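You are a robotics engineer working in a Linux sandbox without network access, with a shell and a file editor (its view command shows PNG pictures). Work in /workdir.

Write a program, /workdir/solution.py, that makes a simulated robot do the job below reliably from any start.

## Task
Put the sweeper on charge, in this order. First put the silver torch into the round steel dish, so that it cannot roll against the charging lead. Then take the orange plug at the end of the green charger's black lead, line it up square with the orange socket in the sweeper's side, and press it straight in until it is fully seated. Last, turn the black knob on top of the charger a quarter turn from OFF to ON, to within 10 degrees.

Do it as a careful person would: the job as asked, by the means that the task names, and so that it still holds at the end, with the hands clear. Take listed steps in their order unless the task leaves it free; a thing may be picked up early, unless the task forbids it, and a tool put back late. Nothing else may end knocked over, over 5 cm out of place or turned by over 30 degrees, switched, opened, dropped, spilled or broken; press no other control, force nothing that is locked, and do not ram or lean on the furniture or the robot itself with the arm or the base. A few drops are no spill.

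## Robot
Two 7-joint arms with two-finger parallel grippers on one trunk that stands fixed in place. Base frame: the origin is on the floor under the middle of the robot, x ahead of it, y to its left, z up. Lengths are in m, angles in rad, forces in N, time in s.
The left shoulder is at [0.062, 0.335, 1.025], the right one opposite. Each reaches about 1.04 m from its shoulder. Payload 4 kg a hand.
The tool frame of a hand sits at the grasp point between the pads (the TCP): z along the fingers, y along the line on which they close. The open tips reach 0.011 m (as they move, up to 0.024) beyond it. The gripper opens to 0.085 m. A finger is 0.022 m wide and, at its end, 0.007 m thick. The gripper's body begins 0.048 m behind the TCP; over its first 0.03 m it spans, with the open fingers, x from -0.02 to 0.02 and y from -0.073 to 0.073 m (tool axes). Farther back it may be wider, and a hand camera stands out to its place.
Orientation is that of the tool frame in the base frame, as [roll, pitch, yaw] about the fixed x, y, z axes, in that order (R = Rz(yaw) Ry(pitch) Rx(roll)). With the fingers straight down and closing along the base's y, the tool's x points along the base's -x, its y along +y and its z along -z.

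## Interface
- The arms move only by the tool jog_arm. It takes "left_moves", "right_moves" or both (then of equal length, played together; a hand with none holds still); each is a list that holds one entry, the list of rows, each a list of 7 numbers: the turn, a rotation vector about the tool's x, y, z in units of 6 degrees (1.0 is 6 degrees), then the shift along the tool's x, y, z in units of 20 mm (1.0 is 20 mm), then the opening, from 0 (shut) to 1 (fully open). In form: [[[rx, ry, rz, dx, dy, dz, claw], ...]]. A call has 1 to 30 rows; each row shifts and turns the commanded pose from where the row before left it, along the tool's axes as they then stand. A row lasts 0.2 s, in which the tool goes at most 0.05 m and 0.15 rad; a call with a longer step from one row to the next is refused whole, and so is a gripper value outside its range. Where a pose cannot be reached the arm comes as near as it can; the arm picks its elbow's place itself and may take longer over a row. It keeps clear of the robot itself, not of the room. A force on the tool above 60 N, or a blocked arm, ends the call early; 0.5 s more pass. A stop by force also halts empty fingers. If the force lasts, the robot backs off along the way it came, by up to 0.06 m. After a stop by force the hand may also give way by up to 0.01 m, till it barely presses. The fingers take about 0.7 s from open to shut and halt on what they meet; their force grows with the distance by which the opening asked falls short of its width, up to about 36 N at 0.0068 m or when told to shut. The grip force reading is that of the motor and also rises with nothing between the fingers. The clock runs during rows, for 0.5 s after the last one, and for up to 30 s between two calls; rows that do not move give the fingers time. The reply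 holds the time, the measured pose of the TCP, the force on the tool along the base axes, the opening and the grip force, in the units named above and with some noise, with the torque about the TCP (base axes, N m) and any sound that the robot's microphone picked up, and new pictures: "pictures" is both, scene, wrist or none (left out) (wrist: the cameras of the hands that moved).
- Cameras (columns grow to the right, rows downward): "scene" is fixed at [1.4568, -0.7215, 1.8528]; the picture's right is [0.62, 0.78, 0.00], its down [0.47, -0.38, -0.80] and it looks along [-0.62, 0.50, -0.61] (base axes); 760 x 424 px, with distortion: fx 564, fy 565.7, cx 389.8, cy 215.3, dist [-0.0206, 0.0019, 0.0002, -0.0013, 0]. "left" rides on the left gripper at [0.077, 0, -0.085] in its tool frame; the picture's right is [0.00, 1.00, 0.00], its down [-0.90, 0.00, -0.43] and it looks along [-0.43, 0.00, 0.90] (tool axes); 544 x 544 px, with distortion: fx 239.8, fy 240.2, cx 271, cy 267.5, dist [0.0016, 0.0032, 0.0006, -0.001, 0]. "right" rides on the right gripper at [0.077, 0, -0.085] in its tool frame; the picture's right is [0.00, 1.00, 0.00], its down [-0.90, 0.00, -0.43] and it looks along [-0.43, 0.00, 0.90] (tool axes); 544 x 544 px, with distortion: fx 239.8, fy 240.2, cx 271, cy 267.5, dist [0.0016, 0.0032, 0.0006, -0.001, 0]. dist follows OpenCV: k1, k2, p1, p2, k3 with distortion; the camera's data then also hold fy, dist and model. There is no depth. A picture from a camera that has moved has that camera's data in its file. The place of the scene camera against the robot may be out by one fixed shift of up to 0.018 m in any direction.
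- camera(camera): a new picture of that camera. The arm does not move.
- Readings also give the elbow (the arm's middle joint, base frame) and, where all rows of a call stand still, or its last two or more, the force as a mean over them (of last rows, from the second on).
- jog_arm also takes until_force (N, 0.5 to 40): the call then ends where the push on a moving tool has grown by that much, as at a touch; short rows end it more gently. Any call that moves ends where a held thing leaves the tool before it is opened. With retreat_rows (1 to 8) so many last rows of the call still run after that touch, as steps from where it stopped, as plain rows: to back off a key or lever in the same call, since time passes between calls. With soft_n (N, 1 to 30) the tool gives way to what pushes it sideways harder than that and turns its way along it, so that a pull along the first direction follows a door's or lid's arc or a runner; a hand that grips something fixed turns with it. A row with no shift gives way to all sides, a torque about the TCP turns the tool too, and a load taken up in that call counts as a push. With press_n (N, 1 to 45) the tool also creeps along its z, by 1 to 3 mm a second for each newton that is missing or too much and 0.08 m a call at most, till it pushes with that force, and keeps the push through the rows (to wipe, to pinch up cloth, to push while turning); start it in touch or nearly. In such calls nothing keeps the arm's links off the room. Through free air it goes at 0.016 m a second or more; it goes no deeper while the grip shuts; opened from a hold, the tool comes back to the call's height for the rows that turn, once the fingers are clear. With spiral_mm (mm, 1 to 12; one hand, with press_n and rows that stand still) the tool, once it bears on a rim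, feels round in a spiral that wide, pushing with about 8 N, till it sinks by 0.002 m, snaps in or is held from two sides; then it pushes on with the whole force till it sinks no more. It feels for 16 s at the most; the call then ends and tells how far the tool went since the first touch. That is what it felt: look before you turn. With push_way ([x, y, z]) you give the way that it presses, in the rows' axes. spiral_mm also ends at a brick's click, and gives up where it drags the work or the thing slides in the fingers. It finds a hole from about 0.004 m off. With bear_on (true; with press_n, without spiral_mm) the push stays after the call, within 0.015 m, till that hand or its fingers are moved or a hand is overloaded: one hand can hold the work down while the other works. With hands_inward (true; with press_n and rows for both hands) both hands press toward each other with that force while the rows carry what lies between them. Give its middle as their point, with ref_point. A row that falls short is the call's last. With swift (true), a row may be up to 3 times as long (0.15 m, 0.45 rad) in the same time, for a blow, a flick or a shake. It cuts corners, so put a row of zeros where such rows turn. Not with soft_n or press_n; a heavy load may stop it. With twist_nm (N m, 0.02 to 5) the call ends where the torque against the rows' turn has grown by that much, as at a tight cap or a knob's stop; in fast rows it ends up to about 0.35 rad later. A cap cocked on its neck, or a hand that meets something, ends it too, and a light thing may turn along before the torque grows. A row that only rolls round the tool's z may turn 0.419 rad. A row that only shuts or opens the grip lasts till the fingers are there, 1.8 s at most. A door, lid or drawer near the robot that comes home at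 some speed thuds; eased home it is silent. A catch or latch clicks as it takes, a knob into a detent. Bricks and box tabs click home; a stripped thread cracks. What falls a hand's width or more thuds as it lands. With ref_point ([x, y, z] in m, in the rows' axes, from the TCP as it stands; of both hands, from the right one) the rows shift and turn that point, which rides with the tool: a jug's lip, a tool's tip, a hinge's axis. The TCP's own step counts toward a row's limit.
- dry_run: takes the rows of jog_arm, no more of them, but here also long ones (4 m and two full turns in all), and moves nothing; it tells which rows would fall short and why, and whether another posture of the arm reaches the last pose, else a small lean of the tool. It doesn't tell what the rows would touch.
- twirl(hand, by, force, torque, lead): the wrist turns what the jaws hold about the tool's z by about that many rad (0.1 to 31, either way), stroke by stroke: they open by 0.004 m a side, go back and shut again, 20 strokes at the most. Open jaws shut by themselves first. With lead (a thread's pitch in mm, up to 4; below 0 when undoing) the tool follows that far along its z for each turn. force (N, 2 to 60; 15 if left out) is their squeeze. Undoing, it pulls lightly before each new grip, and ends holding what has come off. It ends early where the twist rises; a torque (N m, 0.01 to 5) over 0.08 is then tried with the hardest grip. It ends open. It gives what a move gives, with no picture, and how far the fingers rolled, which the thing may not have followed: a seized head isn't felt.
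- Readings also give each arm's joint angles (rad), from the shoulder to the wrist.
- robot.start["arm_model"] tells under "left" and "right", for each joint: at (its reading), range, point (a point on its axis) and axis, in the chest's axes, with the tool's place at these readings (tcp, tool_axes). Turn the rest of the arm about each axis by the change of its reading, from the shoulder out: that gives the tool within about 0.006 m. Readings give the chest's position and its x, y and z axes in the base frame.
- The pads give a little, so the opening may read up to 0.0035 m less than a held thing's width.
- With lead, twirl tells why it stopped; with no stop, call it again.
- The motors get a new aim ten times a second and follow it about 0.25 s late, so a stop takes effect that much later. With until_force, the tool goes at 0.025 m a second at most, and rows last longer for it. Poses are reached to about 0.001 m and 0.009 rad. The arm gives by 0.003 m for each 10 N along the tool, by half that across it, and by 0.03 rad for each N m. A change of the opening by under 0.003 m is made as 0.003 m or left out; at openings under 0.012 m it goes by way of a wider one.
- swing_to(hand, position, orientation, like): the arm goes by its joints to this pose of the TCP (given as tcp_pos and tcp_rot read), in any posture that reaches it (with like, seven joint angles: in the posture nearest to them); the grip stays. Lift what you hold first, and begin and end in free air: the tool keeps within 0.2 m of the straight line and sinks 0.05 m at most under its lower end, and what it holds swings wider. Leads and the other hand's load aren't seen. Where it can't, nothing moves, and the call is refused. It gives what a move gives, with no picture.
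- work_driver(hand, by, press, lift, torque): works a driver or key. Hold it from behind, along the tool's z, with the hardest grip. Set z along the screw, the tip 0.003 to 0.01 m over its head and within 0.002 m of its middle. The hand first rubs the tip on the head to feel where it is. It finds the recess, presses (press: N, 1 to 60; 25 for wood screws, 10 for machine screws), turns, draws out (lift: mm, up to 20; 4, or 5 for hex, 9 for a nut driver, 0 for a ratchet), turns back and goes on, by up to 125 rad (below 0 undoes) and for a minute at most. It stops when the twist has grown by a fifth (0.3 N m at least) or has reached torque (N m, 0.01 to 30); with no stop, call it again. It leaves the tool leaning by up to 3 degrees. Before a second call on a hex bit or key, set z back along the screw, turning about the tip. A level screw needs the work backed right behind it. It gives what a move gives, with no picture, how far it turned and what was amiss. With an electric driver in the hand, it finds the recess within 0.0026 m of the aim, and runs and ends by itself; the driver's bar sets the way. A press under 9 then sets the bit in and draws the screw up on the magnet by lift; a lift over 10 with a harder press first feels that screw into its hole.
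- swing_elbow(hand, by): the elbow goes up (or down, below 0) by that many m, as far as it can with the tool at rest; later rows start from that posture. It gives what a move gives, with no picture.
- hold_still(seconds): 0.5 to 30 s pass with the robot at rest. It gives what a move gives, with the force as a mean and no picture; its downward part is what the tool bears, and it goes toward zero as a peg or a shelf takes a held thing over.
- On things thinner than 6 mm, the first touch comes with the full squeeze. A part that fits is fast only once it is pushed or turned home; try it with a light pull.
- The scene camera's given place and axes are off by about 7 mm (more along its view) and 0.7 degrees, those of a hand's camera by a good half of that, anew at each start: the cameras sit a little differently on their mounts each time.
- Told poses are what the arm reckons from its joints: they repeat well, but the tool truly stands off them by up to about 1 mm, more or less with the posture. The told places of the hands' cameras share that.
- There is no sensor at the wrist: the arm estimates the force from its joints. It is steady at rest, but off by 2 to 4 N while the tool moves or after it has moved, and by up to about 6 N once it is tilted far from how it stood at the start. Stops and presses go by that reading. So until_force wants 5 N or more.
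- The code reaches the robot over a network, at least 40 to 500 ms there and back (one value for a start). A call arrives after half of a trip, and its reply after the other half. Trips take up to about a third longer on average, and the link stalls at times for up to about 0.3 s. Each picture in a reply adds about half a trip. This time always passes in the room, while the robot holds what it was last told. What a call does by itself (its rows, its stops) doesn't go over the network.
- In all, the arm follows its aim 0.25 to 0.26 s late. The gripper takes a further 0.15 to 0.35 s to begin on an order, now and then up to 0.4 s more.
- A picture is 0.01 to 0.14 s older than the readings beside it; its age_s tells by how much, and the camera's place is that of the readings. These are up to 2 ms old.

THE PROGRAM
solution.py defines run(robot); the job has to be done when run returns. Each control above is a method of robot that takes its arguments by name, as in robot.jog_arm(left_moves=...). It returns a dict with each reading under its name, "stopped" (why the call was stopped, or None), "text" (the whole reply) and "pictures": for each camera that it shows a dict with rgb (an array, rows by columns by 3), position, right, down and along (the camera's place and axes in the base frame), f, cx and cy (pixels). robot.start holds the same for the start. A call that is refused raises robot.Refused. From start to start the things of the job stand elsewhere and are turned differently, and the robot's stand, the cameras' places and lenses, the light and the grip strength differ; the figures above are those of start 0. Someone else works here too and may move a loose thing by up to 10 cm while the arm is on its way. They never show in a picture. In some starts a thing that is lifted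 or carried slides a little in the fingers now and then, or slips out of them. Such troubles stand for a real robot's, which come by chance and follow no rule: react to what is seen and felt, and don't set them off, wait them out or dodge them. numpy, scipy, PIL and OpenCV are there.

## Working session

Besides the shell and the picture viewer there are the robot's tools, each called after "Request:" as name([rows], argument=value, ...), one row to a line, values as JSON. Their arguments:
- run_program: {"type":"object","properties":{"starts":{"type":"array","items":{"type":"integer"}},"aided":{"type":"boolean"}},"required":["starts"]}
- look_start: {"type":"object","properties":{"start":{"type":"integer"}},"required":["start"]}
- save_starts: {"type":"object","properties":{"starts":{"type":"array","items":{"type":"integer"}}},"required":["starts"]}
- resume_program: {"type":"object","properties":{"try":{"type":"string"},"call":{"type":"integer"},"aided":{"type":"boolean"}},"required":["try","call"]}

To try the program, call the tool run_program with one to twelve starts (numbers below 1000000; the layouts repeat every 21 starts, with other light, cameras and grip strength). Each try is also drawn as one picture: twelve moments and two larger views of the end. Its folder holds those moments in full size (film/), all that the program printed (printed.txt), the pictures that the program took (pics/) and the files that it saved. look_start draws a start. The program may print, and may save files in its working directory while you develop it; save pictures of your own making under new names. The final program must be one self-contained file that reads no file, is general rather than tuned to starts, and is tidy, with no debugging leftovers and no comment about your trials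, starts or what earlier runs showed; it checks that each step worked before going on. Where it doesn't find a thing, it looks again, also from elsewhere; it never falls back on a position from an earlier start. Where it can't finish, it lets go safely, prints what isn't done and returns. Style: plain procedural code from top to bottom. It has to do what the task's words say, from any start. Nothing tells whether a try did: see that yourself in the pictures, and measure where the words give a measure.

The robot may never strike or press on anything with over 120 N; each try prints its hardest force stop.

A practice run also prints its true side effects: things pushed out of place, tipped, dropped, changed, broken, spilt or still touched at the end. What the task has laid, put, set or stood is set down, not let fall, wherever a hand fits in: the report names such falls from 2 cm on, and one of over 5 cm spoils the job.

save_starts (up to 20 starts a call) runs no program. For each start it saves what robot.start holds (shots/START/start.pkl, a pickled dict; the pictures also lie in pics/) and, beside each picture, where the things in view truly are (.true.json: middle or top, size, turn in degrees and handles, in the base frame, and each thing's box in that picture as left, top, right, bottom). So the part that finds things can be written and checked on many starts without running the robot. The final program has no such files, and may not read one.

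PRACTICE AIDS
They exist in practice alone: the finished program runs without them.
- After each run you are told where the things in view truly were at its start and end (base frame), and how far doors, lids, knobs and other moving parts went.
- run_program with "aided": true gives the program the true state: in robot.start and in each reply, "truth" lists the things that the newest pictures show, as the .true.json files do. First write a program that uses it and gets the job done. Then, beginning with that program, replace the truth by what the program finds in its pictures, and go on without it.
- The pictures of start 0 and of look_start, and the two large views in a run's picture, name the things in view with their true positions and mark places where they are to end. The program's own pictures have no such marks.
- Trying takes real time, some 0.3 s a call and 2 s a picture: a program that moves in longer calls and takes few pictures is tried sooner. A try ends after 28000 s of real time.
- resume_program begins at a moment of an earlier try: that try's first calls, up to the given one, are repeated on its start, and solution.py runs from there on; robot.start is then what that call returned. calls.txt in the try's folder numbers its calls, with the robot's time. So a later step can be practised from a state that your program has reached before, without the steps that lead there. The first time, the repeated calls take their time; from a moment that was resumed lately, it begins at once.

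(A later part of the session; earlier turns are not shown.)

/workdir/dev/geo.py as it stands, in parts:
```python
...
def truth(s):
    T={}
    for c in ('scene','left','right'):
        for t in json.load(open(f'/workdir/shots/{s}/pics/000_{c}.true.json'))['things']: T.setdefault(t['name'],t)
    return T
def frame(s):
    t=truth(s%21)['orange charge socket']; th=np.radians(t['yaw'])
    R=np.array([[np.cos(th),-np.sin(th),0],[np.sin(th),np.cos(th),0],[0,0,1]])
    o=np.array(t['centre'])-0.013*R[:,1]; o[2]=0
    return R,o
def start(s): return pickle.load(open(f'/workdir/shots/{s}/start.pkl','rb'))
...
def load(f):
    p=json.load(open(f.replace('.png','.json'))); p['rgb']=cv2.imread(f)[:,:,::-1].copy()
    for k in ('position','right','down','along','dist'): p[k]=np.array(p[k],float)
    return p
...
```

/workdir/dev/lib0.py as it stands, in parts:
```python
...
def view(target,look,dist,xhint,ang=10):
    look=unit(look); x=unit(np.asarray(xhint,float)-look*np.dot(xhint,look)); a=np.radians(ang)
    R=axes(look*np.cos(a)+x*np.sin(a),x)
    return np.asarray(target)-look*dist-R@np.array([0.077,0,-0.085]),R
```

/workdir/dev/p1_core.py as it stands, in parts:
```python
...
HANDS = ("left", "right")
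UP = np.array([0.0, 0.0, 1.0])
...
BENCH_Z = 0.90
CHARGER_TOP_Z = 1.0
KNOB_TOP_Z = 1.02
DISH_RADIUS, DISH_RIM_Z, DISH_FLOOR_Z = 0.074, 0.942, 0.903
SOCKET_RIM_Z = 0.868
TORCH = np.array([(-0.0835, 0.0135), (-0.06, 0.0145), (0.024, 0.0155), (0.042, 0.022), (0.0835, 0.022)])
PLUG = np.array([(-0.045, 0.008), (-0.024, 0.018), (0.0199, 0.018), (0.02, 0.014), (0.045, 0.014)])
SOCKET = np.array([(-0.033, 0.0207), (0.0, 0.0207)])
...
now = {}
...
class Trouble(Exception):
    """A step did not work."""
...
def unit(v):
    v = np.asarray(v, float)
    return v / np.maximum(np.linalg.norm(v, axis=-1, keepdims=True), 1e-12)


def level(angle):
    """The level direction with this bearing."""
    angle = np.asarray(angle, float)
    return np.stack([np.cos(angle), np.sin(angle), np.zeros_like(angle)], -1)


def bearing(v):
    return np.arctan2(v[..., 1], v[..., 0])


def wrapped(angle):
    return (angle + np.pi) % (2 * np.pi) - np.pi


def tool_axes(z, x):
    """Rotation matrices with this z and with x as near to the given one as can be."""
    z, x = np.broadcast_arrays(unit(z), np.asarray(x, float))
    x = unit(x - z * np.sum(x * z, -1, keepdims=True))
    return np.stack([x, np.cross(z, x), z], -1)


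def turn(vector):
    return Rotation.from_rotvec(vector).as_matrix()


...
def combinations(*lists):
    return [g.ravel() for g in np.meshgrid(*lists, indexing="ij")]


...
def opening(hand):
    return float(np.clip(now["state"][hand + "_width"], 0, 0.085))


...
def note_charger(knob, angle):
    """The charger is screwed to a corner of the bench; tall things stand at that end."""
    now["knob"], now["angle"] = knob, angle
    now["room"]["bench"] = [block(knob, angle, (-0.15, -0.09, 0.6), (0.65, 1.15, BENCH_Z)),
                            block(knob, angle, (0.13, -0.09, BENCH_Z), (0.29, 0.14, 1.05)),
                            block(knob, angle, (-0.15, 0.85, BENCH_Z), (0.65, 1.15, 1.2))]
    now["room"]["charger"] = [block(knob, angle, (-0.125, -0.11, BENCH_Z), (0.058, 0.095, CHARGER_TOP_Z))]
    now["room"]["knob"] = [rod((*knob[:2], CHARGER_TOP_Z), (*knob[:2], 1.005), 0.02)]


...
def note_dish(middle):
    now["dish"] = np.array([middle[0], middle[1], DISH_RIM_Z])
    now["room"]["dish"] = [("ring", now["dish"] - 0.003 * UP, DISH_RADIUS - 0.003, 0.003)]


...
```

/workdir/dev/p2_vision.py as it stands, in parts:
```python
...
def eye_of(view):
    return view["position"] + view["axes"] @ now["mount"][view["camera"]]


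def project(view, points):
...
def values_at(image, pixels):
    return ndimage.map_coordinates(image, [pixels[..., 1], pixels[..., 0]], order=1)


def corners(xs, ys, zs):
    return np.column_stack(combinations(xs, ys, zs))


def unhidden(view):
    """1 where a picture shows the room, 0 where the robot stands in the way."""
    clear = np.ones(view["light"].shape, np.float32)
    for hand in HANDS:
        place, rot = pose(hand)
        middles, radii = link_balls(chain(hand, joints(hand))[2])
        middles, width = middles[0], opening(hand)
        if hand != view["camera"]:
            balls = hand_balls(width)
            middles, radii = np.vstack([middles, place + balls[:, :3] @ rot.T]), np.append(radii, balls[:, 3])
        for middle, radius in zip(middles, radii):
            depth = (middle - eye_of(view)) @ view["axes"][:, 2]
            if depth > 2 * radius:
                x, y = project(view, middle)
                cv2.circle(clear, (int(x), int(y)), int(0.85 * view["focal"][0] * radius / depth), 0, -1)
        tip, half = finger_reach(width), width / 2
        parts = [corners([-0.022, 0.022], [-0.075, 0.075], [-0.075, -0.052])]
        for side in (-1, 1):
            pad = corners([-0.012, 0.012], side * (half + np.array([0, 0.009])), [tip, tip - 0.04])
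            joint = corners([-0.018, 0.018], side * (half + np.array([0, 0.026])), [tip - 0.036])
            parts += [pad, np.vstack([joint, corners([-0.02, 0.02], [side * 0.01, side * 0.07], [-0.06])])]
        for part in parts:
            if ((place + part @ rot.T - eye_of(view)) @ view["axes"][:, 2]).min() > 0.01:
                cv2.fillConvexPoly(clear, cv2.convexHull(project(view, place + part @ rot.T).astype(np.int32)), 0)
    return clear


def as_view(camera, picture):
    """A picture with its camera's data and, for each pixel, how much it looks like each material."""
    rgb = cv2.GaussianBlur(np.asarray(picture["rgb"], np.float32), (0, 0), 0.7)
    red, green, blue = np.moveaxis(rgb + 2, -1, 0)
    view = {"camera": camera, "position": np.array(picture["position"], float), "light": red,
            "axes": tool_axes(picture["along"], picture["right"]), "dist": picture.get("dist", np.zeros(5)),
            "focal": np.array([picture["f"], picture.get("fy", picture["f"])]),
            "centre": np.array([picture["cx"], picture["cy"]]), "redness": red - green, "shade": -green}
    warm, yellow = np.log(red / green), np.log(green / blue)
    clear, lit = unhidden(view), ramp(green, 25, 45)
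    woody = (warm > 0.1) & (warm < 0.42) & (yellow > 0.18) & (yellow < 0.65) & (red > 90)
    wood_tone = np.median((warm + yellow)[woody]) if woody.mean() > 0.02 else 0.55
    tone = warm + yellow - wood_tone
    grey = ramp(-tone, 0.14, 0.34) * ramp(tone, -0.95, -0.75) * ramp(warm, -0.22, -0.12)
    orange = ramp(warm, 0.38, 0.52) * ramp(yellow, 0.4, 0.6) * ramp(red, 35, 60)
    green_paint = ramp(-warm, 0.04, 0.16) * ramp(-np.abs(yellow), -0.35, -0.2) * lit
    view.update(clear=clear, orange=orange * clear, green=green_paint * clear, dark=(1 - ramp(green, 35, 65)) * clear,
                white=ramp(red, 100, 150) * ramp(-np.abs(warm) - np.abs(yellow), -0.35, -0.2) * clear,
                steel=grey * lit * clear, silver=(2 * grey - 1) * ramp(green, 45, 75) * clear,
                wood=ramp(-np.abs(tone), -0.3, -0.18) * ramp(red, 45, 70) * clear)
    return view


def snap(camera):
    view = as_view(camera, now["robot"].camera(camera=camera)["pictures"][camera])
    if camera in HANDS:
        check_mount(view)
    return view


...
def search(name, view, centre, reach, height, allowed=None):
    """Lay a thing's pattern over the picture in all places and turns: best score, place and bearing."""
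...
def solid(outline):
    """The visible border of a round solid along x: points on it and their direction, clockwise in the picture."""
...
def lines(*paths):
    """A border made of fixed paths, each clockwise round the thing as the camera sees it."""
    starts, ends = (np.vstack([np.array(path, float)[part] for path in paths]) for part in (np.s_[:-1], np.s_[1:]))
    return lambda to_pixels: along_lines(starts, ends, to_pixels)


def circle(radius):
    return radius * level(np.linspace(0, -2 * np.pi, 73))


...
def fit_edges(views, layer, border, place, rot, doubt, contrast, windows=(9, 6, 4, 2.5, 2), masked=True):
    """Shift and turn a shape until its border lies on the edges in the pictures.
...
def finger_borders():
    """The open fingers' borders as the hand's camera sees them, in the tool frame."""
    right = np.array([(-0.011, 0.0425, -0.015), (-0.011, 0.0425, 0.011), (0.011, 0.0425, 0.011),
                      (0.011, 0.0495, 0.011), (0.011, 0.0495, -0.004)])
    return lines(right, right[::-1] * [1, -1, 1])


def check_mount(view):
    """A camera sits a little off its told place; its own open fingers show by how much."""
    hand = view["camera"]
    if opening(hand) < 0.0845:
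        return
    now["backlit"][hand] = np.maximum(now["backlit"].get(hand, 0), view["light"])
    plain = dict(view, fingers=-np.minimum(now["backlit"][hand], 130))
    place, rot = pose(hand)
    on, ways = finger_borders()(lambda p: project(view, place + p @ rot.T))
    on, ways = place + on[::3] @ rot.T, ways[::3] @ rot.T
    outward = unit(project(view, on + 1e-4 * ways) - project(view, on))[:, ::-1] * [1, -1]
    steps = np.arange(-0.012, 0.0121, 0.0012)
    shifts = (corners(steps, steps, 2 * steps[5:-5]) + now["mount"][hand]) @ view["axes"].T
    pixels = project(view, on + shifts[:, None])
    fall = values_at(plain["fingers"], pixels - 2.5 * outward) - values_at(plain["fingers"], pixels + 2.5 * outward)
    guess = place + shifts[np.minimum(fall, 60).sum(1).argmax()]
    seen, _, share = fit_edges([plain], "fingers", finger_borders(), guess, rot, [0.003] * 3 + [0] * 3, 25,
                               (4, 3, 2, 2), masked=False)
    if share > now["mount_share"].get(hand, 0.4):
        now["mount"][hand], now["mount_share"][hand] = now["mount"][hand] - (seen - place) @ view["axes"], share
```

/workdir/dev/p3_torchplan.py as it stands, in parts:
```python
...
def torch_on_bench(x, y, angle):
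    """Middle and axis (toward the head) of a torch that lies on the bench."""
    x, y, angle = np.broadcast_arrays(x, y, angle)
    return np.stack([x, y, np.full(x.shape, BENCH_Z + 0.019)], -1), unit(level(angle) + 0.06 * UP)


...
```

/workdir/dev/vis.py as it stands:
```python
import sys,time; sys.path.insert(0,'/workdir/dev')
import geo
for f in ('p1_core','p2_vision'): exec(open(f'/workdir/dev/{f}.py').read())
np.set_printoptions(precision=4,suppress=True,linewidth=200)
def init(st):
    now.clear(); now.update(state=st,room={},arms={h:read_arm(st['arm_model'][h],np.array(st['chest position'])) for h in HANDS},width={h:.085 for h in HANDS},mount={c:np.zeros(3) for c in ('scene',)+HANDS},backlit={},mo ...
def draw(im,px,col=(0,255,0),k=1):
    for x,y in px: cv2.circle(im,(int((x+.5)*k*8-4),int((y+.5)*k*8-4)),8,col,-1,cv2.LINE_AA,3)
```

```bash
cd /workdir; python3 - <<'EOF'
s=open('dev/p2_vision.py').read()
a=s.index('    right = np.array([(-0.011, 0.0425'); b=s.index('def check_mount')
s=s[:a]+'''    right = np.array([[(-0.011, 0.0426, -0.02), (-0.011, 0.0426, 0.002)], [(-0.005, 0.0426, 0.011), (0.005, 0.0426, 0.011)],
                      [(0.0092, 0.0435, 0.0097), (0.0092, 0.049, 0.0097)]])
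    return lines(*right, *(right[:, ::-1] * [1, -1, 1]))


'''+s[b:]
s=s.replace('on[::3] @ rot.T, ways[::3]','on[::2] @ rot.T, ways[::2]').replace('now["mount_share"].get(hand, 0.4)','now["mount_share"].get(hand, 0.72)')
s=s.replace('corners([-0.022, 0.022], [-0.075, 0.075], [-0.075, -0.052])','corners([-0.022, 0.012], [-0.075, 0.075], [-0.075, -0.048])')
s=s.replace('''    view = as_view(camera, now["robot"].camera(camera=camera)["pictures"][camera])
    if camera in HANDS:
        check_mount(view)
    return view
''','''    return as_view(camera, now["robot"].camera(camera=camera)["pictures"][camera])
''')
s=s.replace('''    warm, yellow = np.log(red / green), np.log(green / blue)
''','''    if camera in HANDS and opening(camera) > 0.0845:
        check_mount(view)
    warm, yellow = np.log(red / green), np.log(green / blue)
''').replace('''    if opening(hand) < 0.0845:
        return
''','')
open('dev/p2_vision.py','w').write(s)
EOF
cat > dev/t_survey.py <<'EOF'
exec(open('/workdir/dev/vis.py').read())
def one(s):
    st=geo.start(s); init(st); T=geo.truth(s); W,o=geo.frame(s); ang=bearing(W[:,0]); out=[]
    t0=time.time(); V={c:as_view(c,st['pictures'][c]) for c in ('scene',)+HANDS}
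    tr={'charger':(np.array(T['charger switch']['pivot']),ang,1.0),'plug':(np.array(T['orange charge plug']['centre']),np.radians(T['orange charge plug']['yaw']+90),.918),'socket':(o,0,.855),'dish':(np.array(T['steel parts dish']['centre']),0,.942),'torch':(np.array(T['torch']['centre']),np.radians(T['torch']['yaw']),.925)}
    k=tr['charger'][0]
    for n,(p,a,z) in tr.items():
        line=f'{s:2d} {n:8s}'
        for c,v in V.items():
            if n=='charger': r=search(n,v,np.array([.6,0,0]),.6,z)
            elif n=='socket': r=search(n,v,k+W@[-.36,.5,0],.22,z)
            else: r=search(n,v,k+W@[.15,.42,0],.4,z,lambda P:((P-k)@W)[...,0]>-.14)
            e=np.linalg.norm((r[1]-p)[:2])*1000; da=np.degrees(wrapped(r[2]-a)) if n not in('dish','socket') else 0
            line+=f' | {c[0]} {r[0]:5.2f} {e:4.0f}mm {da:5.0f} {"BAD" if e>40 or abs(da)>15 else "   "}'
        out.append(line)
    return out,time.time()-t0
from multiprocessing import Pool
cv2.setNumThreads(1)
with Pool() as p: R=p.map(one,range(40))
for i in range(5):
    for r,t in R: print(r[i])
print([round(t,1) for r,t in R])
EOF
nproc; OMP_NUM_THREADS=1 OPENBLAS_NUM_THREADS=1 python3 dev/t_survey.py
```

```text
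2
 0 charger  | s  0.91   21mm     0     | l  0.86    5mm     0     | r  0.86    5mm     0    
 1 charger  | s  0.90   29mm     0     | l  0.89    3mm     0     | r  0.87    3mm     0    
 2 charger  | s  0.72   14mm     0     | l  0.83    3mm     0     | r  0.49  513mm   142 BAD
 3 charger  | s  0.90    5mm     0     | l  0.88    4mm     0     | r  0.87    4mm     0    
 4 charger  | s  0.88   20mm     0     | l  0.85    5mm     0     | r  0.90    4mm     0    
 5 charger  | s  0.93   17mm     0     | l  0.93    4mm     0     | r  0.86    4mm     0    
 6 charger  | s  0.93   26mm     0     | l  0.75    1mm     0     | r  0.49  581mm   142 BAD
 7 charger  | s  0.86   23mm     0     | l  0.89    4mm     0     | r  0.86    4mm     0    
 8 charger  | s  0.90    3mm     0     | l  0.93    3mm     0     | r  0.89    3mm     0    
 9 charger  | s  0.90    8mm     0     | l  0.93    8mm     0     | r  0.89    3mm     0    
10 charger  | s  0.89   29mm     0     | l  0.83    3mm     0     | r  0.42  364mm   157 BAD
11 charger  | s  0.90    7mm     0     | l  0.90    2mm     0     | r  0.51    4mm     0    
12 charger  | s  0.85   11mm     0     | l  0.89   11mm     0     | r  0.70    4mm     0    
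13 charger  | s  0.86    5mm     0     | l  0.85    5mm     0     | r  0.87    5mm     0    
14 charger  | s  0.92    4mm     0     | l  0.91    7mm     0     | r  0.87    4mm     0    
15 charger  | s  0.94   14mm     0     | l  0.89    4mm     0     | r  0.50   10mm     0    
16 charger  | s  0.90   11mm     0     | l  0.85    9mm     0     | r  0.87    3mm     0    
17 charger  | s  0.91   19mm     0     | l  0.89    2mm     0     | r  0.86    4mm     0    
18 charger  | s  0.89   15mm     0     | l  0.64  180mm  -180 BAD | r  0.42  413mm   150 BAD
19 charger  | s  0.95    4mm     0     | l  0.90   17mm     0     | r  0.50    4mm     0    
20 charger  | s  0.88   27mm     0     | l  0.89    2mm     0     | r  0.85    2mm     0    
21 charger  | s  0.92    7mm     0     | l  0.91    5mm     0     | r  0.86    9mm     0    
22 charger  | s  0.90   25mm     0     | l  0.86    3mm     0     | r  0.88    3mm     0    
23 charger  | s  0.92   13mm     0     | l  0.84    3mm     0     | r  0.44  511mm   142 BAD
24 charger  | s  0.93    2mm     0     | l  0.92    4mm     0     | r  0.86    4mm     0    
25 charger  | s  0.90   21mm     0     | l  0.89    2mm     0     | r  0.90    4mm     0    
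26 charger  | s  0.91   11mm     0     | l  0.91    2mm     0     | r  0.86    4mm     0    
27 charger  | s  0.93   17mm     0     | l  0.87    1mm     0     | r  0.49  581mm   142 BAD
28 charger  | s  0.87   16mm     0     | l  0.88    8mm     0     | r  0.88    4mm     0    
29 charger  | s  0.93   35mm     0     | l  0.91    3mm     0     | r  0.88    3mm     0    
30 charger  | s  0.89   19mm     0     | l  0.97   17mm     0     | r  0.88    3mm     0    
31 charger  | s  0.93    9mm     0     | l  0.83    3mm     0     | r  0.46  491mm   135 BAD
32 charger  | s  0.81   28mm     0     | l  0.88    2mm     0     | r  0.86    4mm     0    
33 charger  | s  0.93   15mm     0     | l  0.90    2mm     0     | r  0.52    4mm     0    
34 charger  | s  0.89   13mm     0     | l  0.67    7mm     0     | r  0.88    5mm     0    
35 charger  | s  0.91    7mm     0     | l  0.90    2mm     0     | r  0.89    4mm     0    
36 charger  | s  0.90   14mm     0     | l  0.91    4mm     0     | r  0.52   10mm     0    
37 charger  | s  0.88   24mm     0     | l  0.89    3mm     0     | r  0.86    3mm     0    
38 charger  | s  0.93    4mm     0     | l  0.85    4mm     0     | r  0.87    4mm     0    
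39 charger  | s  0.90   11mm     0     | l  0.68    1mm     0     | r  0.42  407mm   142 BAD
 0 plug     | s  0.79   18mm     7     | l  0.82    2mm     0     | r  0.21   22mm   -15 BAD
 1 plug     | s  0.92   21mm     7     | l  0.84    5mm     0     | r  0.20   22mm    -7    
 2 plug     | s  0.86   10mm     0     | l  0.93    4mm     0     | r  0.00  282mm   -90 BAD
 3 plug     | s  0.90    9mm     7     | l  0.82    5mm     0     | r  0.20  380mm   -45 BAD
 4 plug     | s  0.96   20mm     0     | l  0.83   11mm     0     | r  0.20  167mm   -45 BAD
 5 plug     | s  0.80    7mm     0     | l  0.84    2mm     0     | r  0.20  230mm   -45 BAD
 6 plug     | s  0.87   22mm     7     | l  0.86    3mm     0     | r  0.00  282mm   -90 BAD
 7 plug     | s  0.96   21mm     0     | l  0.85    9mm     0     | r  0.20  246mm   -45 BAD
 8 plug     | s  0.94    8mm     7     | l  0.84    2mm     0     | r  0.20  193mm   -45 BAD
 9 plug     | s  0.81    5mm     7     | l  0.79    7mm     0     | r  0.20  203mm  -120 BAD
10 plug     | s  0.95   28mm     7     | l  0.92    1mm     0     | r  0.01  396mm   -15 BAD
11 plug     | s  0.92    2mm     7     | l  0.79    2mm     0     | r  0.20  283mm   -45 BAD
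12 plug     | s  0.92    5mm     7     | l  0.80    5mm     0     | r  0.54   19mm    -7    
13 plug     | s  0.92    8mm     7     | l  0.88    5mm     0     | r  0.20  168mm   -45 BAD
14 plug     | s  0.77    4mm     7     | l  0.82    9mm     0     | r  0.20  252mm   -45 BAD
15 plug     | s  0.93   14mm     0     | l  0.81    2mm     0     | r  0.20  279mm   -45 BAD
16 plug     | s  0.93    4mm     0     | l  0.82    5mm     0     | r  0.20  167mm   -45 BAD
17 plug     | s  0.95   17mm     0     | l  0.83    5mm     0     | r  0.20  215mm   -45 BAD
18 plug     | s  0.88   10mm     7     | l  0.86    1mm     0     | r  0.00  287mm    15 BAD
19 plug     | s  0.89    2mm     0     | l  0.81    8mm     0     | r  0.20  364mm   -45 BAD
20 plug     | s  0.82   23mm     7     | l  0.80    8mm     0     | r  0.20  211mm   -45 BAD
21 plug     | s  0.96    3mm     0     | l  0.77    5mm     0     | r  0.58   13mm    -7    
22 plug     | s  0.92   20mm     7     | l  0.89    5mm     0     | r  0.20  204mm   -45 BAD
23 plug     | s  0.85   12mm     0     | l  0.94    4mm     0     | r  0.00  282mm   -90 BAD
24 plug     | s  0.83   12mm     7     | l  0.77    2mm     0     | r  0.20  211mm   -45 BAD
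25 plug     | s  0.91   23mm     7     | l  0.87    3mm     0     | r  0.20  237mm   -45 BAD
26 plug     | s  0.95   15mm     0     | l  0.84    4mm     0     | r  0.20  181mm   -45 BAD
27 plug     | s  0.84   17mm     0     | l  0.83    2mm     0     | r  0.00  282mm   -90 BAD
28 plug     | s  0.93   17mm     7     | l  0.75    9mm     0     | r  0.20  247mm   -45 BAD
29 plug     | s  0.70   24mm     0     | l  0.80    5mm     0     | r  0.20  222mm   -45 BAD
30 plug     | s  0.91   19mm     0     | l  0.78    9mm     7     | r  0.20  210mm  -120 BAD
31 plug     | s  0.88    5mm     7     | l  0.94    2mm     0     | r  0.00  135mm  -120 BAD
32 plug     | s  0.97   29mm     0     | l  0.80    8mm     0     | r  0.20  178mm   -45 BAD
33 plug     | s  0.91   21mm     0     | l  0.86    4mm     0     | r  0.20  364mm   -45 BAD
34 plug     | s  0.86   20mm     7     | l  0.83    3mm     0     | r  0.20  211mm   -45 BAD
35 plug     | s  0.93    9mm     7     | l  0.80    2mm     0     | r  0.20  170mm   -45 BAD
36 plug     | s  0.99   14mm     0     | l  0.84    4mm     0     | r  0.20  290mm   -45 BAD
37 plug     | s  0.94   16mm     0     | l  0.83    3mm     0     | r  0.82    9mm    -7    
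38 plug     | s  0.86    6mm     7     | l  0.81    5mm     0     | r  0.20  153mm   -45 BAD
39 plug     | s  0.86    9mm     7     | l  0.89    3mm     0     | r  0.00  293mm   -15 BAD
 0 socket   | s  0.85   12mm     0     | l  0.84   20mm     0     | r  0.82    6mm     0    
 1 socket   | s  0.90   30mm     0     | l  0.97    6mm     0     | r  0.96    9mm     0    
 2 socket   | s  0.73    5mm     0     | l  0.95    4mm     0     | r  0.00  242mm     0 BAD
 3 socket   | s  0.90   11mm     0     | l  0.90   11mm     0     | r  0.89    4mm     0    
 4 socket   | s  0.87   24mm     0     | l  0.91   15mm     0     | r  0.87    3mm     0    
 5 socket   | s  0.91   10mm     0     | l  0.92    4mm     0     | r  0.84    9mm     0    
 6 socket   | s  0.88   26mm     0     | l  0.96    4mm     0     | r  0.00  242mm     0 BAD
 7 socket   | s  0.91   29mm     0     | l  0.82   16mm     0     | r  0.82   10mm     0    
 8 socket   | s  0.87    3mm     0     | l  0.87    8mm     0     | r  0.81    4mm     0    
 9 socket   | s  0.87   10mm     0     | l  0.52    9mm     0     | r  0.80    3mm     0    
10 socket   | s  0.86   34mm     0     | l  0.95    6mm     0     | r  0.00  242mm     0 BAD
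11 socket   | s  0.91    6mm     0     | l  0.92    4mm     0     | r  0.00  169mm     0 BAD
12 socket   | s  0.87    8mm     0     | l  0.90    7mm     0     | r  0.00  183mm     0 BAD
13 socket   | s  0.90   17mm     0     | l  0.82   19mm     0     | r  0.85   10mm     0    
14 socket   | s  0.87    7mm     0     | l  0.94   10mm     0     | r  0.84   12mm     0    
15 socket   | s  0.82    6mm     0     | l  0.85   12mm     0     | r  0.00  153mm     0 BAD
16 socket   | s  0.90   15mm     0     | l  0.94    4mm     0     | r  0.92    5mm     0    
17 socket   | s  0.79   25mm     0     | l  0.89    6mm     0     | r  0.85    3mm     0    
18 socket   | s  0.94    4mm     0     | l  0.97    5mm     0     | r  0.00  242mm     0 BAD
19 socket   | s  0.91    8mm     0     | l  0.91    5mm     0     | r  0.00  172mm     0 BAD
20 socket   | s  0.87   37mm     0     | l  0.83   13mm     0     | r  0.80    6mm     0    
21 socket   | s  0.92    6mm     0     | l  0.91   13mm     0     | r  0.86    9mm     0    
22 socket   | s  0.90   31mm     0     | l  0.93    8mm     0     | r  0.87    6mm     0    
23 socket   | s  0.89   16mm     0     | l  0.94    2mm     0     | r  0.00  242mm     0 BAD
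24 socket   | s  0.88   21mm     0     | l  0.88    6mm     0     | r  0.89    9mm     0    
25 socket   | s  0.90   22mm     0     | l  0.82    8mm     0     | r  0.83    7mm     0    
26 socket   | s  0.89   11mm     0     | l  0.82    5mm     0     | r  0.87   15mm     0    
27 socket   | s  0.96   19mm     0     | l  0.96    7mm     0     | r  0.00  242mm     0 BAD
28 socket   | s  0.92   18mm     0     | l  0.89    8mm     0     | r  0.86    7mm     0    
29 socket   | s  0.71   27mm     0     | l  0.46   28mm     0     | r  0.82    2mm     0    
30 socket   | s  0.90   28mm     0     | l  0.56   15mm     0     | r  0.79    7mm     0    
31 socket   | s  0.87    9mm     0     | l  0.91    7mm     0     | r  0.00  242mm     0 BAD
32 socket   | s  0.92   37mm     0     | l  0.89    8mm     0     | r  0.85    6mm     0    
33 socket   | s  0.89   26mm     0     | l  0.90    4mm     0     | r  0.00  184mm     0 BAD
34 socket   | s  0.88   17mm     0     | l  0.86   11mm     0     | r  0.84    8mm     0    
35 socket   | s  0.90   10mm     0     | l  0.84    6mm     0     | r  0.86    6mm     0    
36 socket   | s  0.88    7mm     0     | l  0.85    5mm     0     | r  0.00  133mm     0 BAD
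37 socket   | s  0.63   30mm     0     | l  0.92    4mm     0     | r  0.90    2mm     0    
38 socket   | s  0.92   12mm     0     | l  0.92   12mm     0     | r  0.88    7mm     0    
39 socket   | s  0.87    8mm     0     | l  0.95    3mm     0     | r  0.00  242mm     0 BAD
 0 dish     | s  0.93    9mm     0     | l  0.40   35mm     0     | r  0.81    8mm     0    
 1 dish     | s  0.94   18mm     0     | l  0.33  521mm     0 BAD | r  0.96    7mm     0    
 2 dish     | s  0.94   15mm     0     | l  0.33  505mm     0 BAD | r  0.00  127mm     0 BAD
 3 dish     | s  0.95    9mm     0     | l  0.83   13mm     0     | r  0.96    4mm     0    
 4 dish     | s  0.96   21mm     0     | l  0.32  551mm     0 BAD | r  0.37  557mm     0 BAD
 5 dish     | s  0.94    7mm     0     | l  0.35  511mm     0 BAD | r  0.37  514mm     0 BAD
 6 dish     | s  0.93   22mm     0     | l  0.29  503mm     0 BAD | r  0.00  491mm     0 BAD
 7 dish     | s  0.98   23mm     0     | l  0.34  562mm     0 BAD | r  0.36  568mm     0 BAD
 8 dish     | s  0.97    3mm     0     | l  0.96    6mm     0     | r  0.40  491mm     0 BAD
 9 dish     | s  0.95    4mm     0     | l  0.53    7mm     0     | r  0.67    6mm     0    
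10 dish     | s  0.91   25mm     0     | l  0.33   26mm     0     | r  0.00  290mm     0 BAD
11 dish     | s  0.98    4mm     0     | l  0.95    7mm     0     | r  0.15  527mm     0 BAD
12 dish     | s  0.94    8mm     0     | l  0.87    6mm     0     | r  0.32  495mm     0 BAD
13 dish     | s  0.98   11mm     0     | l  0.72   15mm     0     | r  0.41   44mm     0 BAD
14 dish     | s  0.92    8mm     0     | l  0.90    9mm     0     | r  0.36  495mm     0 BAD
15 dish     | s  0.94   14mm     0     | l  0.67   11mm     0     | r  0.16  505mm     0 BAD
16 dish     | s  0.97    3mm     0     | l  0.65   15mm     0     | r  0.88    7mm     0    
17 dish     | s  0.96   16mm     0     | l  0.50   49mm     0 BAD | r  0.81   10mm     0    
18 dish     | s  0.96    9mm     0     | l  0.31  535mm     0 BAD | r  0.00  544mm     0 BAD
19 dish     | s  0.93    5mm     0     | l  0.38  548mm     0 BAD | r  0.16  556mm     0 BAD
20 dish     | s  0.97   20mm     0     | l  0.36  528mm     0 BAD | r  0.73   17mm     0    
21 dish     | s  0.97    6mm     0     | l  0.69   11mm     0     | r  0.93   10mm     0    
22 dish     | s  0.98   15mm     0     | l  0.58   25mm     0     | r  0.36  523mm     0 BAD
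23 dish     | s  0.96    9mm     0     | l  0.27  113mm     0 BAD | r  0.00  532mm     0 BAD
24 dish     | s  0.95   13mm     0     | l  0.96    4mm     0     | r  0.96    9mm     0    
25 dish     | s  0.94   21mm     0     | l  0.96    8mm     0     | r  0.78   16mm     0    
26 dish     | s  0.96   13mm     0     | l  0.88    7mm     0     | r  0.96   10mm     0    
27 dish     | s  0.95   23mm     0     | l  0.39   31mm     0     | r  0.00  491mm     0 BAD
28 dish     | s  0.96   18mm     0     | l  0.34  562mm     0 BAD | r  0.37  568mm     0 BAD
29 dish     | s  0.89   28mm     0     | l  0.96    6mm     0     | r  0.40  491mm     0 BAD
30 dish     | s  0.96   13mm     0     | l  0.53    2mm     0     | r  0.80    8mm     0    
31 dish     | s  0.87    5mm     0     | l  0.23  496mm     0 BAD | r  0.00  502mm     0 BAD
32 dish     | s  0.97   31mm     0     | l  0.58   23mm     0     | r  0.94    2mm     0    
33 dish     | s  0.96   22mm     0     | l  0.94    6mm     0     | r  0.17  495mm     0 BAD
34 dish     | s  0.90   17mm     0     | l  0.71   17mm     0     | r  0.35  499mm     0 BAD
35 dish     | s  0.93    9mm     0     | l  0.89    4mm     0     | r  0.96    6mm     0    
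36 dish     | s  0.93   13mm     0     | l  0.35  502mm     0 BAD | r  0.17  504mm     0 BAD
37 dish     | s  0.98   13mm     0     | l  0.96    4mm     0     | r  0.86    6mm     0    
38 dish     | s  0.97    4mm     0     | l  0.63   20mm     0     | r  0.94    8mm     0    
39 dish     | s  0.95    9mm     0     | l  0.30  536mm     0 BAD | r  0.00  544mm     0 BAD
 0 torch    | s  0.78   20mm     3     | l  0.49  386mm  -169 BAD | r  0.83    5mm     3    
 1 torch    | s  0.84   27mm     2     | l  0.41  377mm  -163 BAD | r  0.85    7mm     2    
 2 torch    | s  0.90   24mm    -4     | l  0.84    7mm    -4     | r  0.09  334mm  -101 BAD
 3 torch    | s  0.86    6mm     5     | l  0.49  415mm   140 BAD | r  0.83   20mm    -2    
 4 torch    | s  0.76   19mm    -2     | l  0.44  457mm    96 BAD | r  0.82    3mm    -9    
 5 torch    | s  0.83    8mm     0     | l  0.48  328mm    90 BAD | r  0.73   10mm     0    
 6 torch    | s  0.86   16mm     0     | l  0.78    4mm     0     | r  0.01  354mm   121 BAD
 7 torch    | s  0.78   14mm     2     | l  0.47  356mm    62 BAD | r  0.82    4mm    -6    
 8 torch    | s  0.85   10mm    -1     | l  0.76    4mm    -1     | r  0.60    5mm    -9    
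 9 torch    | s  0.86    3mm     0     | l  0.45  333mm  -180 BAD | r  0.81   21mm     0    
10 torch    | s  0.80   29mm    -4     | l  0.77    3mm     3     | r  0.21  358mm  -154 BAD
11 torch    | s  0.82    7mm     2     | l  0.62   23mm    -6     | r  0.56  361mm  -156 BAD
12 torch    | s  0.82    7mm    -4     | l  0.53  391mm   -27 BAD | r  0.59  382mm    63 BAD
13 torch    | s  0.85    9mm     6     | l  0.45  391mm   171 BAD | r  0.79   11mm     6    
14 torch    | s  0.81    6mm    -3     | l  0.51  415mm    -3 BAD | r  0.43  449mm    87 BAD
15 torch    | s  0.84   14mm     4     | l  0.50  402mm    86 BAD | r  0.52  381mm   176 BAD
16 torch    | s  0.86   11mm    -2     | l  0.51  397mm    -9 BAD | r  0.81    2mm    -2    
17 torch    | s  0.79   15mm    -1     | l  0.49  392mm   172 BAD | r  0.79   27mm     7    
18 torch    | s  0.81   11mm     0     | l  0.89   10mm    -7     | r  0.10  296mm   120 BAD
19 torch    | s  0.83    5mm    -4     | l  0.55  403mm  -154 BAD | r  0.59  400mm   116 BAD
20 torch    | s  0.75   28mm    -0     | l  0.47  391mm   142 BAD | r  0.87    7mm    -0    
21 torch    | s  0.83    6mm    -4     | l  0.44  390mm  -169 BAD | r  0.81   18mm     3    
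22 torch    | s  0.82   19mm     2     | l  0.41  194mm   -28 BAD | r  0.86    5mm     2    
23 torch    | s  0.84   12mm     4     | l  0.84   15mm    -4     | r  0.09  311mm   -86 BAD
24 torch    | s  0.79   16mm    -2     | l  0.51  412mm   140 BAD | r  0.84   24mm    -2    
25 torch    | s  0.85   32mm    -2     | l  0.59   27mm    -2     | r  0.83    1mm    -9    
26 torch    | s  0.86   13mm     0     | l  0.48  329mm    90 BAD | r  0.79    4mm     0    
27 torch    | s  0.83   26mm     0     | l  0.58   10mm     0     | r  0.00  255mm    98 BAD
28 torch    | s  0.89   22mm     2     | l  0.46  354mm    62 BAD | r  0.84    4mm    -6    
29 torch    | s  0.85   42mm    -1 BAD | l  0.43   97mm  -166 BAD | r  0.50   15mm    -1    
30 torch    | s  0.87   14mm     0     | l  0.45  332mm  -180 BAD | r  0.81   27mm     0    
31 torch    | s  0.80    2mm     3     | l  0.75    2mm    -4     | r  0.14  355mm    18 BAD
32 torch    | s  0.86   26mm     2     | l  0.46  371mm   114 BAD | r  0.83    8mm     2    
33 torch    | s  0.88   22mm     3     | l  0.45  387mm   -27 BAD | r  0.54  383mm  -117 BAD
34 torch    | s  0.75   16mm     6     | l  0.47  338mm   164 BAD | r  0.44  410mm   -99 BAD
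35 torch    | s  0.81   15mm    -3     | l  0.48  424mm    -3 BAD | r  0.75   10mm    -3    
36 torch    | s  0.79   26mm    -4     | l  0.51  403mm    86 BAD | r  0.53  381mm   176 BAD
37 torch    | s  0.85   16mm     6     | l  0.55  395mm    -9 BAD | r  0.79    5mm    -2    
38 torch    | s  0.83    7mm    -1     | l  0.51  395mm   172 BAD | r  0.82    8mm     7    
39 torch    | s  0.80    6mm     0     | l  0.85    6mm    -7     | r  0.13  291mm   -60 BAD
[5.0, 4.8, 4.8, 4.9, 4.9, 5.0, 4.8, 4.8, 5.0, 4.9, 4.8, 4.7, 4.9, 4.9, 4.7, 4.8, 4.7, 4.9, 4.9, 4.8, 4.7, 4.7, 4.6, 4.7, 4.8, 4.8, 4.7, 4.6, 4.7, 4.8, 4.6, 4.5, 4.5, 4.6, 4.6, 4.6, 4.5, 4.4, 4.5, 4.5]
```

```bash
cd /workdir; python3 - <<'EOF'
s=open('dev/p1_core.py').read()
s=s.replace('SOCKET_RIM_Z = 0.868','SOCKET_RIM_Z = 0.871')
s=s.replace('(-0.125, -0.11, BENCH_Z), (0.058, 0.095, CHARGER_TOP_Z)','(-0.14, -0.11, BENCH_Z), (0.05, 0.11, CHARGER_TOP_Z)')
open('dev/p1_core.py','w').write(s)
s=open('dev/p2_vision.py').read()
s+='''

def frame_of(axis, side=None):
    """Axes of a long thing: x along it, y to its side (level unless given)."""
    side = np.cross(UP, axis) if side is None else side
    return tool_axes(np.cross(axis, side), axis)


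def fit_torch(view, middle, rot, doubt):
    """Shift and turn the torch's shape onto the picture; `doubt` frees three of the six ways to move.

    The torch is a mirror: it is silver where it shows the ceiling and brown where it shows the bench.
    """
    spot, angle = combinations(np.arange(-0.081, 0.082, 0.006), np.linspace(0, 2 * np.pi, 24, endpoint=False))
    radius = np.interp(spot, *TORCH.T)
    out = np.column_stack([(radius - np.interp(spot + 0.001, *TORCH.T)) / 0.001, np.cos(angle), np.sin(angle)])
    skin, normal = np.column_stack([spot, radius[:, None] * out[:, 1:]]), unit(out)
    steps, score = np.linspace(-1, 1, 9), 0.0
    moves = np.zeros((len(steps) ** 3, 6))
    moves[:, np.flatnonzero(doubt)] = corners(steps, steps, steps)
    for scale in (1, 0.4, 0.12):
        eye = (eye_of(view) - middle) @ rot
        to_eye = unit(eye - skin)
        facing = np.sum(to_eye * normal, 1)
        bright = (facing > 0.05) & ((2 * facing[:, None] * normal - to_eye) @ rot[2] > 0)
        border, ways = (x[::4] for x in solid(TORCH)(lambda p: project(view, middle + p @ rot.T)))
        outward = unit(np.cross(ways, border - eye))
        points = np.vstack([skin[bright], border + 0.002 * outward, border + 0.008 * outward])
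        weights = np.append(unit(facing[bright] * radius[bright]) ** 2, np.full(2 * len(border), -0.5 / len(border))) / 2
        tries = scale * moves * doubt
        moved = middle + (tries[:, None, :3] + points @ np.swapaxes(turn(tries[:, 3:]), 1, 2)) @ rot.T
        scores = values_at(view["silver"], project(view, moved)) @ weights - 0.002 * scale * np.abs(moves).sum(1)
        best = tries[scores.argmax()]
        middle, rot, score = middle + rot @ best[:3], rot @ turn(best[3:]), scores.max()
    return score, middle, rot


# ---------------------------------------------------------------- seeing the things of the job

def on_bench(points):
    along, across, _ = np.moveaxis((points - now["knob"]) @ turn(UP * now["angle"]), -1, 0)
    return (along > -0.14) & (along < 0.6) & (across > np.where(along < 0.07, 0.12, -0.05)) & (across < 1.0)


def see_charger(view, centre, reach):
    """Score, foot of the knob, and the bearing from the label toward the knob's side."""
    score, knob, angle = search("charger", view, centre, reach, CHARGER_TOP_Z)
    label = lines([(-0.1245, -0.041, 0), (-0.1245, 0.0935, 0), (-0.052, 0.0935, 0), (-0.052, -0.041, 0), (-0.1245, -0.041, 0)])
    knob, rot, share = fit_edges([view], "light", label, knob, turn(UP * angle), [0.01, 0.01, 0, 0, 0, 0.1], 25)
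    return score - 0.2 * (share < 0.3), knob, bearing(rot[:, 0])


def see_dish(view, centre, reach):
    score, middle, _ = search("dish", view, centre, reach, DISH_RIM_Z, on_bench)
    middle, _, share = fit_edges([view], "steel", lines(circle(DISH_RADIUS)), middle, np.eye(3), [0.01, 0.01, 0, 0, 0, 0], 0.3)
    return score, middle, share


def see_torch(view, centre, reach):
    """Score, middle and axis of the torch where it lies on the bench."""
    def beside_dish(points):
        return on_bench(points) & (np.linalg.norm((points - now["dish"])[..., :2], axis=-1) > DISH_RADIUS + 0.01)

    _, place, angle = search("torch", view, centre, reach, BENCH_Z + 0.027, beside_dish)
    guesses = [torch_on_bench(*place[:2], angle + half) for half in (0, np.pi)]
    if "torch" in now:
        guesses.append(now["torch"])
    fits = [fit_torch(view, middle, frame_of(axis), [0.024, 0.012, 0, 0, 0, 0.2]) for middle, axis in guesses]
    score, middle, rot = max(fits, key=lambda fit: fit[0])
    return score, middle, rot[:, 0]


def see_plug(view, centre, reach):
    """Score, middle and axis (toward the nose) of the plug where it lies on the bench."""
    score, place, angle = search("plug", view, centre, reach, BENCH_Z + 0.018, on_bench)
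    middle, rot, share = fit_edges([view], "redness", solid(PLUG), place, turn(UP * angle),
                                   [0.01, 0.01, 0.0005, 0, 0.01, 0.2], 25)
    return score - 0.3 * (share < 0.3), middle, rot[:, 0]


def fit_socket(views, rim, doubt, windows=(9, 6, 4, 2.5, 2)):
    rim, _, share = fit_edges(views, "redness", solid(SOCKET), rim, frame_of(UP, level(0.0)), [*doubt, 0, 0, 0], 20, windows)
    return rim, share


def see_socket(view, centre, reach):
    """Score and middle of the socket's rim, beside the bench."""
    score, place, _ = search("socket", view, centre, reach, SOCKET_RIM_Z - 0.016, lambda points: ~on_bench(points))
    rim, share = fit_socket([view], place + 0.016 * UP, [0.002, 0.02, 0.02])
    return score, rim, share


def see_knob(view):
    """The foot of the knob and the bearing of its white pointer."""
    score, knob, angle = see_charger(view, now["knob"], 0.04)
    knob, _, share = fit_edges([view], "shade", lines(circle(0.0168)), knob + 0.003 * UP, np.eye(3),
                               [0.003, 0.003, 0, 0, 0, 0], 15, (6, 4, 2.5, 2))
    knob = knob - 0.003 * UP
    angles = np.radians(np.arange(0, 360, 1.0))
    rays = np.arange(0.005, 0.0151, 0.001)[:, None, None] * level(angles)
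    shine = values_at(view["light"], project(view, knob + (KNOB_TOP_Z - CHARGER_TOP_Z) * UP + rays)).mean(0)
    shine = ndimage.gaussian_filter1d(shine, 5, mode="wrap")
    if score < 0.5 or share < 0.25 or shine.max() < np.median(shine) + 25:
        raise Trouble("the knob was not seen well")
    note_charger(knob, angle)
    return angles[shine.argmax()]
'''
open('dev/p2_vision.py','w').write(s)
EOF
cat > dev/t_fine.py <<'EOF'
exec(open('/workdir/dev/vis.py').read()); exec(open('/workdir/dev/p3_torchplan.py').read())
import glob
def setup(run,s,f):
    st=dict(geo.start(s)); init(st); T=geo.truth(s); W,o=geo.frame(s)
    note_charger(np.array(T['charger switch']['pivot']),bearing(W[:,0])); note_dish(T['steel parts dish']['centre'])
    return st,T,W,o
def view_of(st,f,w=0.085):
    p=geo.load(f); h='left' if 'left' in f else 'right'
    s0=geo.start(0); R0=Rotation.from_euler('xyz',s0[h+'_tcp_rot']).as_matrix(); p0=s0['pictures'][h]
    A0=R0.T@tool_axes(p0['along'],p0['right']); t0=R0.T@(p0['position']-s0[h+'_tcp_pos'])
    R=tool_axes(p['along'],p['right'])@A0.T
    st[h+'_tcp_pos']=p['position']-R@t0; st[h+'_tcp_rot']=Rotation.from_matrix(R).as_euler('xyz'); st[h+'_width']=w
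    return as_view(h,p)
def over(v,f,name,shape,place,rot):
    im=cv2.resize(cv2.imread(f),None,fx=2,fy=2,interpolation=cv2.INTER_CUBIC); g=lambda q:project(v,place+q@rot.T); on,_=shape(g); px=g(on); draw(im,px,k=2)
    c=px.mean(0)*2; return cv2.getRectSubPix(im,(520,520),tuple(map(float,c)))
if __name__=='__main__':
    ims=[]
    st,T,W,o=setup('005',10,None); P='/workdir/runs/005_start10/pics/'
    for f in ('015_left.png','017_left.png','021_left.png'):
        v=view_of(st,P+f); print(now['mount'],now['mount_share']); t=time.time()
        if f[:3]=='015':
            r=see_torch(v,np.array(T['torch']['centre']),.12); print('torch',r[0],r[1]-T['torch']['centre'],np.degrees(bearing(r[2])),T['torch']['yaw'],time.time()-t); ims.append(over(v,P+f,'t',solid(TORCH),r[1],frame_of(r[2])))
        r=see_dish(v,now['dish'],.12); print('dish',r[0],r[1]-now['dish'],r[2]); ims.append(over(v,P+f,'d',lines(circle(DISH_RADIUS)),r[1],np.eye(3)))
    st,T,W,o=setup('006',0,None); P='/workdir/runs/006_start0/pics/'
    f='005_left.png'; v=view_of(st,P+f); print(now['mount'],now['mount_share'])
    r=see_torch(v,np.array(T['torch']['centre']),.12); print('torch',r[0],r[1]-T['torch']['centre'],np.degrees(bearing(r[2])),T['torch']['yaw']); ims.append(over(v,P+f,'t',solid(TORCH),r[1],frame_of(r[2])))
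    r=see_dish(v,now['dish'],.12); print('dish',r[0],r[1]-now['dish'],r[2])
    f='033_left.png'; v=view_of(st,P+f); print(now['mount'],now['mount_share']); c=np.array(T['orange charge plug']['centre'])
    r=see_plug(v,c,.12); print('plug',r[0],r[1]-c,np.degrees(bearing(r[2])),r[2]); ims.append(over(v,P+f,'t',solid(PLUG),r[1],frame_of(r[2])))
    r=see_socket(v,o,.1); print('socket',r[0],r[1]-o,r[2]); ims.append(over(v,P+f,'t',solid(SOCKET),r[1],frame_of(UP,level(0.))))
    f='083_right.png'; v=view_of(st,P+f); print(now['mount'],now['mount_share']); k=now['knob']
    print('charger',see_charger(v,k,.04),k); print(np.degrees(see_knob(v)),now['knob']-k,np.degrees(now['angle'])); ims.append(over(v,P+f,'k',lines(circle(.0168)),now['knob']+.003*UP,np.eye(3)))
    f='102_right.png'; v=view_of(st,P+f); print(now['mount'],now['mount_share']);print(np.degrees(see_knob(v)),now['knob']-k,np.degrees(now['angle']))
    cv2.imwrite('/workdir/dev/m1.png',np.vstack([np.hstack(ims[:4]),np.hstack(ims[4:8])]))
EOF
python3 dev/t_fine.py
```

```text
{'scene': array([0., 0., 0.]), 'left': array([-0.0037, -0.0029,  0.0025]), 'right': array([0., 0., 0.])} {'left': np.float32(0.8436609)}
torch 0.9578425650926826 [ 0.0021  0.0019 -0.0033] -174.68115135361978 -176.0 0.1971273422241211
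dish 0.4529597759246826 [ 0.028 -0.004  0.   ] 0.0
{'scene': array([0., 0., 0.]), 'left': array([-0.0037, -0.0028,  0.0027]), 'right': array([0., 0., 0.])} {'left': np.float32(0.93417084)}
dish 0.9682589173316956 [-0.0015 -0.0004  0.    ] 0.7010309
{'scene': array([0., 0., 0.]), 'left': array([-0.0037, -0.0028,  0.0027]), 'right': array([0., 0., 0.])} {'left': np.float32(0.93417084)}
dish 0.9809298515319824 [-0.002  -0.0014 -0.    ] 0.7107843
{'scene': array([0., 0., 0.]), 'left': array([ 0.0016, -0.0002, -0.0026]), 'right': array([0., 0., 0.])} {'left': np.float32(0.8888889)}
torch 0.945869186772888 [ 0.0028 -0.0004 -0.004 ] -55.71432179025461 -56.0
dish 0.6552649736404419 [ 0.0005  0.0009 -0.    ] 0.9166667
{'scene': array([0., 0., 0.]), 'left': array([ 0.0016, -0.0002, -0.0028]), 'right': array([0., 0., 0.])} {'left': np.float32(0.9027778)}
plug 1.027923822402954 [-0.0009  0.001   0.    ] 45.633252735498154 [0.6992 0.7149 0.0004]
socket 0.9054567813873291 [-0.0022 -0.0007  0.8711] 0.8088235
{'scene': array([0., 0., 0.]), 'left': array([ 0.0016, -0.0002, -0.0028]), 'right': array([-0.0009,  0.0004,  0.0063])} {'left': np.float32(0.9027778), 'right': np.float32(1.0)}
charger (np.float64(0.8334462642669678), array([ 0.4703, -0.2493,  1.    ]), np.float64(-0.786291847059591)) [ 0.467 -0.247  1.   ]
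135.0 [-0.001   0.0008 -0.    ] -45.051204302060576
{'scene': array([0., 0., 0.]), 'left': array([ 0.0016, -0.0002, -0.0028]), 'right': array([-0.0009,  0.0004,  0.0063])} {'left': np.float32(0.9027778), 'right': np.float32(1.0)}Traceback (most recent call last):
  File "/workdir/dev/t_fine.py", line 34, in <module>
    f='102_right.png'; v=view_of(st,P+f); print(now['mount'],now['mount_share']);print(np.degrees(see_knob(v)),now['knob']-k,np.degrees(now['angle']))
                                                                                                  ~~~~~~~~^^^
  File "<string>", line 350, in see_knob
Trouble: the knob was not seen well
```

View /workdir/dev/m1.png

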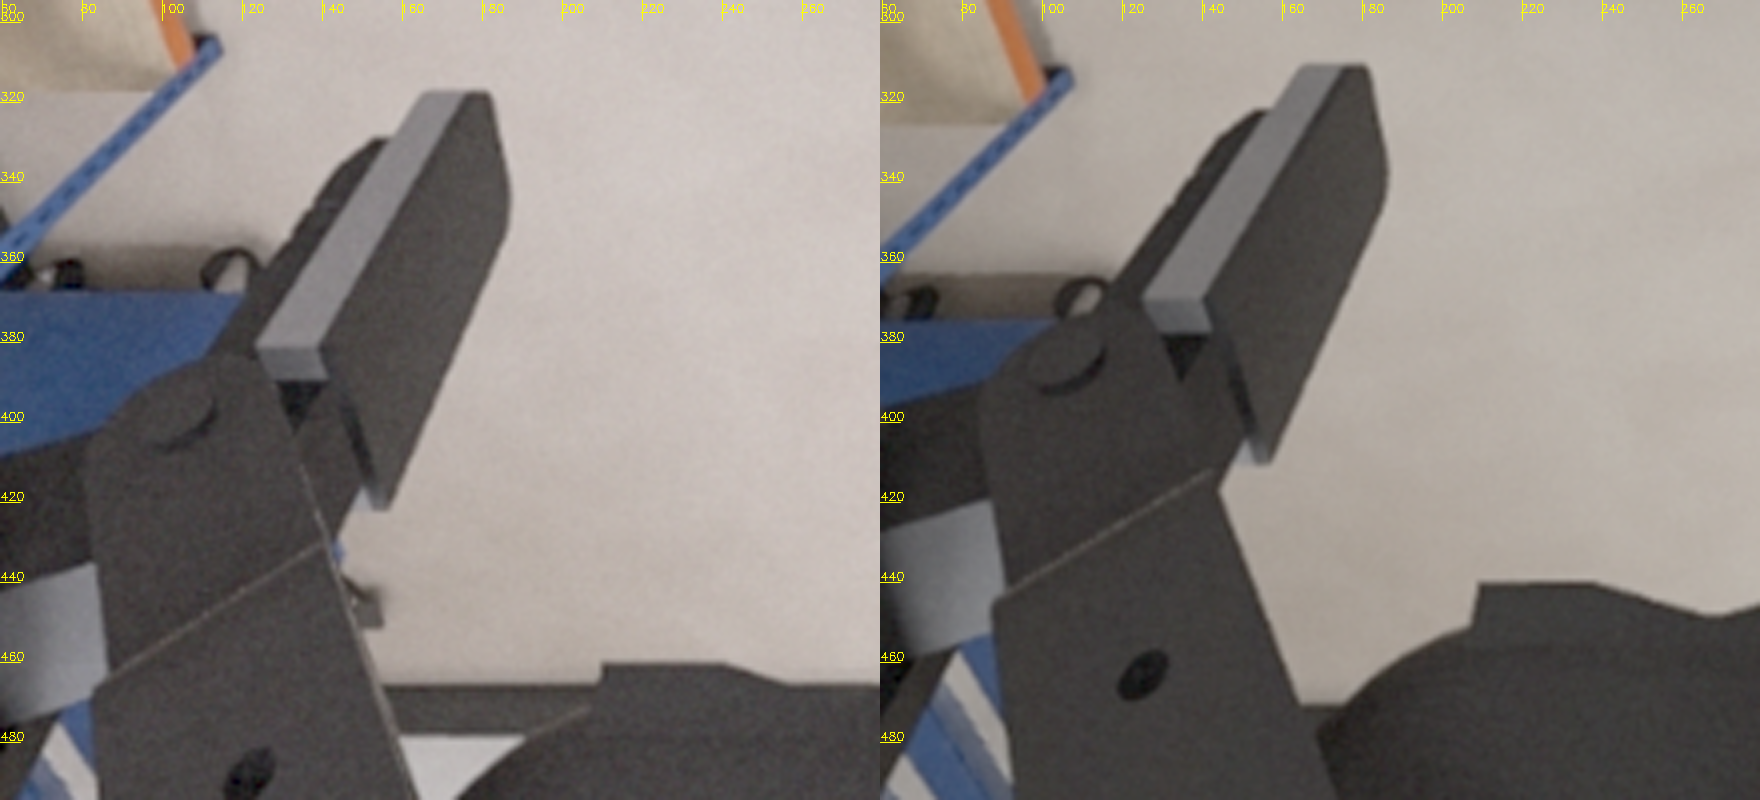

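```bash
cd /workdir; python3 - <<'EOF'
s=open('dev/t_fine.py').read()
s=s.replace("print(now['mount'],now['mount_share']);print(np.degrees(see_knob(v)),now['knob']-k,np.degrees(now['angle']))","print(see_charger(v,k,.04)); ims[1]=cv2.resize(cv2.imread(P+f),(520,520))")
open('dev/t_fine.py','w').write(s)
EOF
python3 dev/t_fine.py | tail -1
```

```text
(np.float64(0.8562324643135071), array([ 0.4652, -0.2504,  1.    ]), np.float64(-0.7872721002941817))
```

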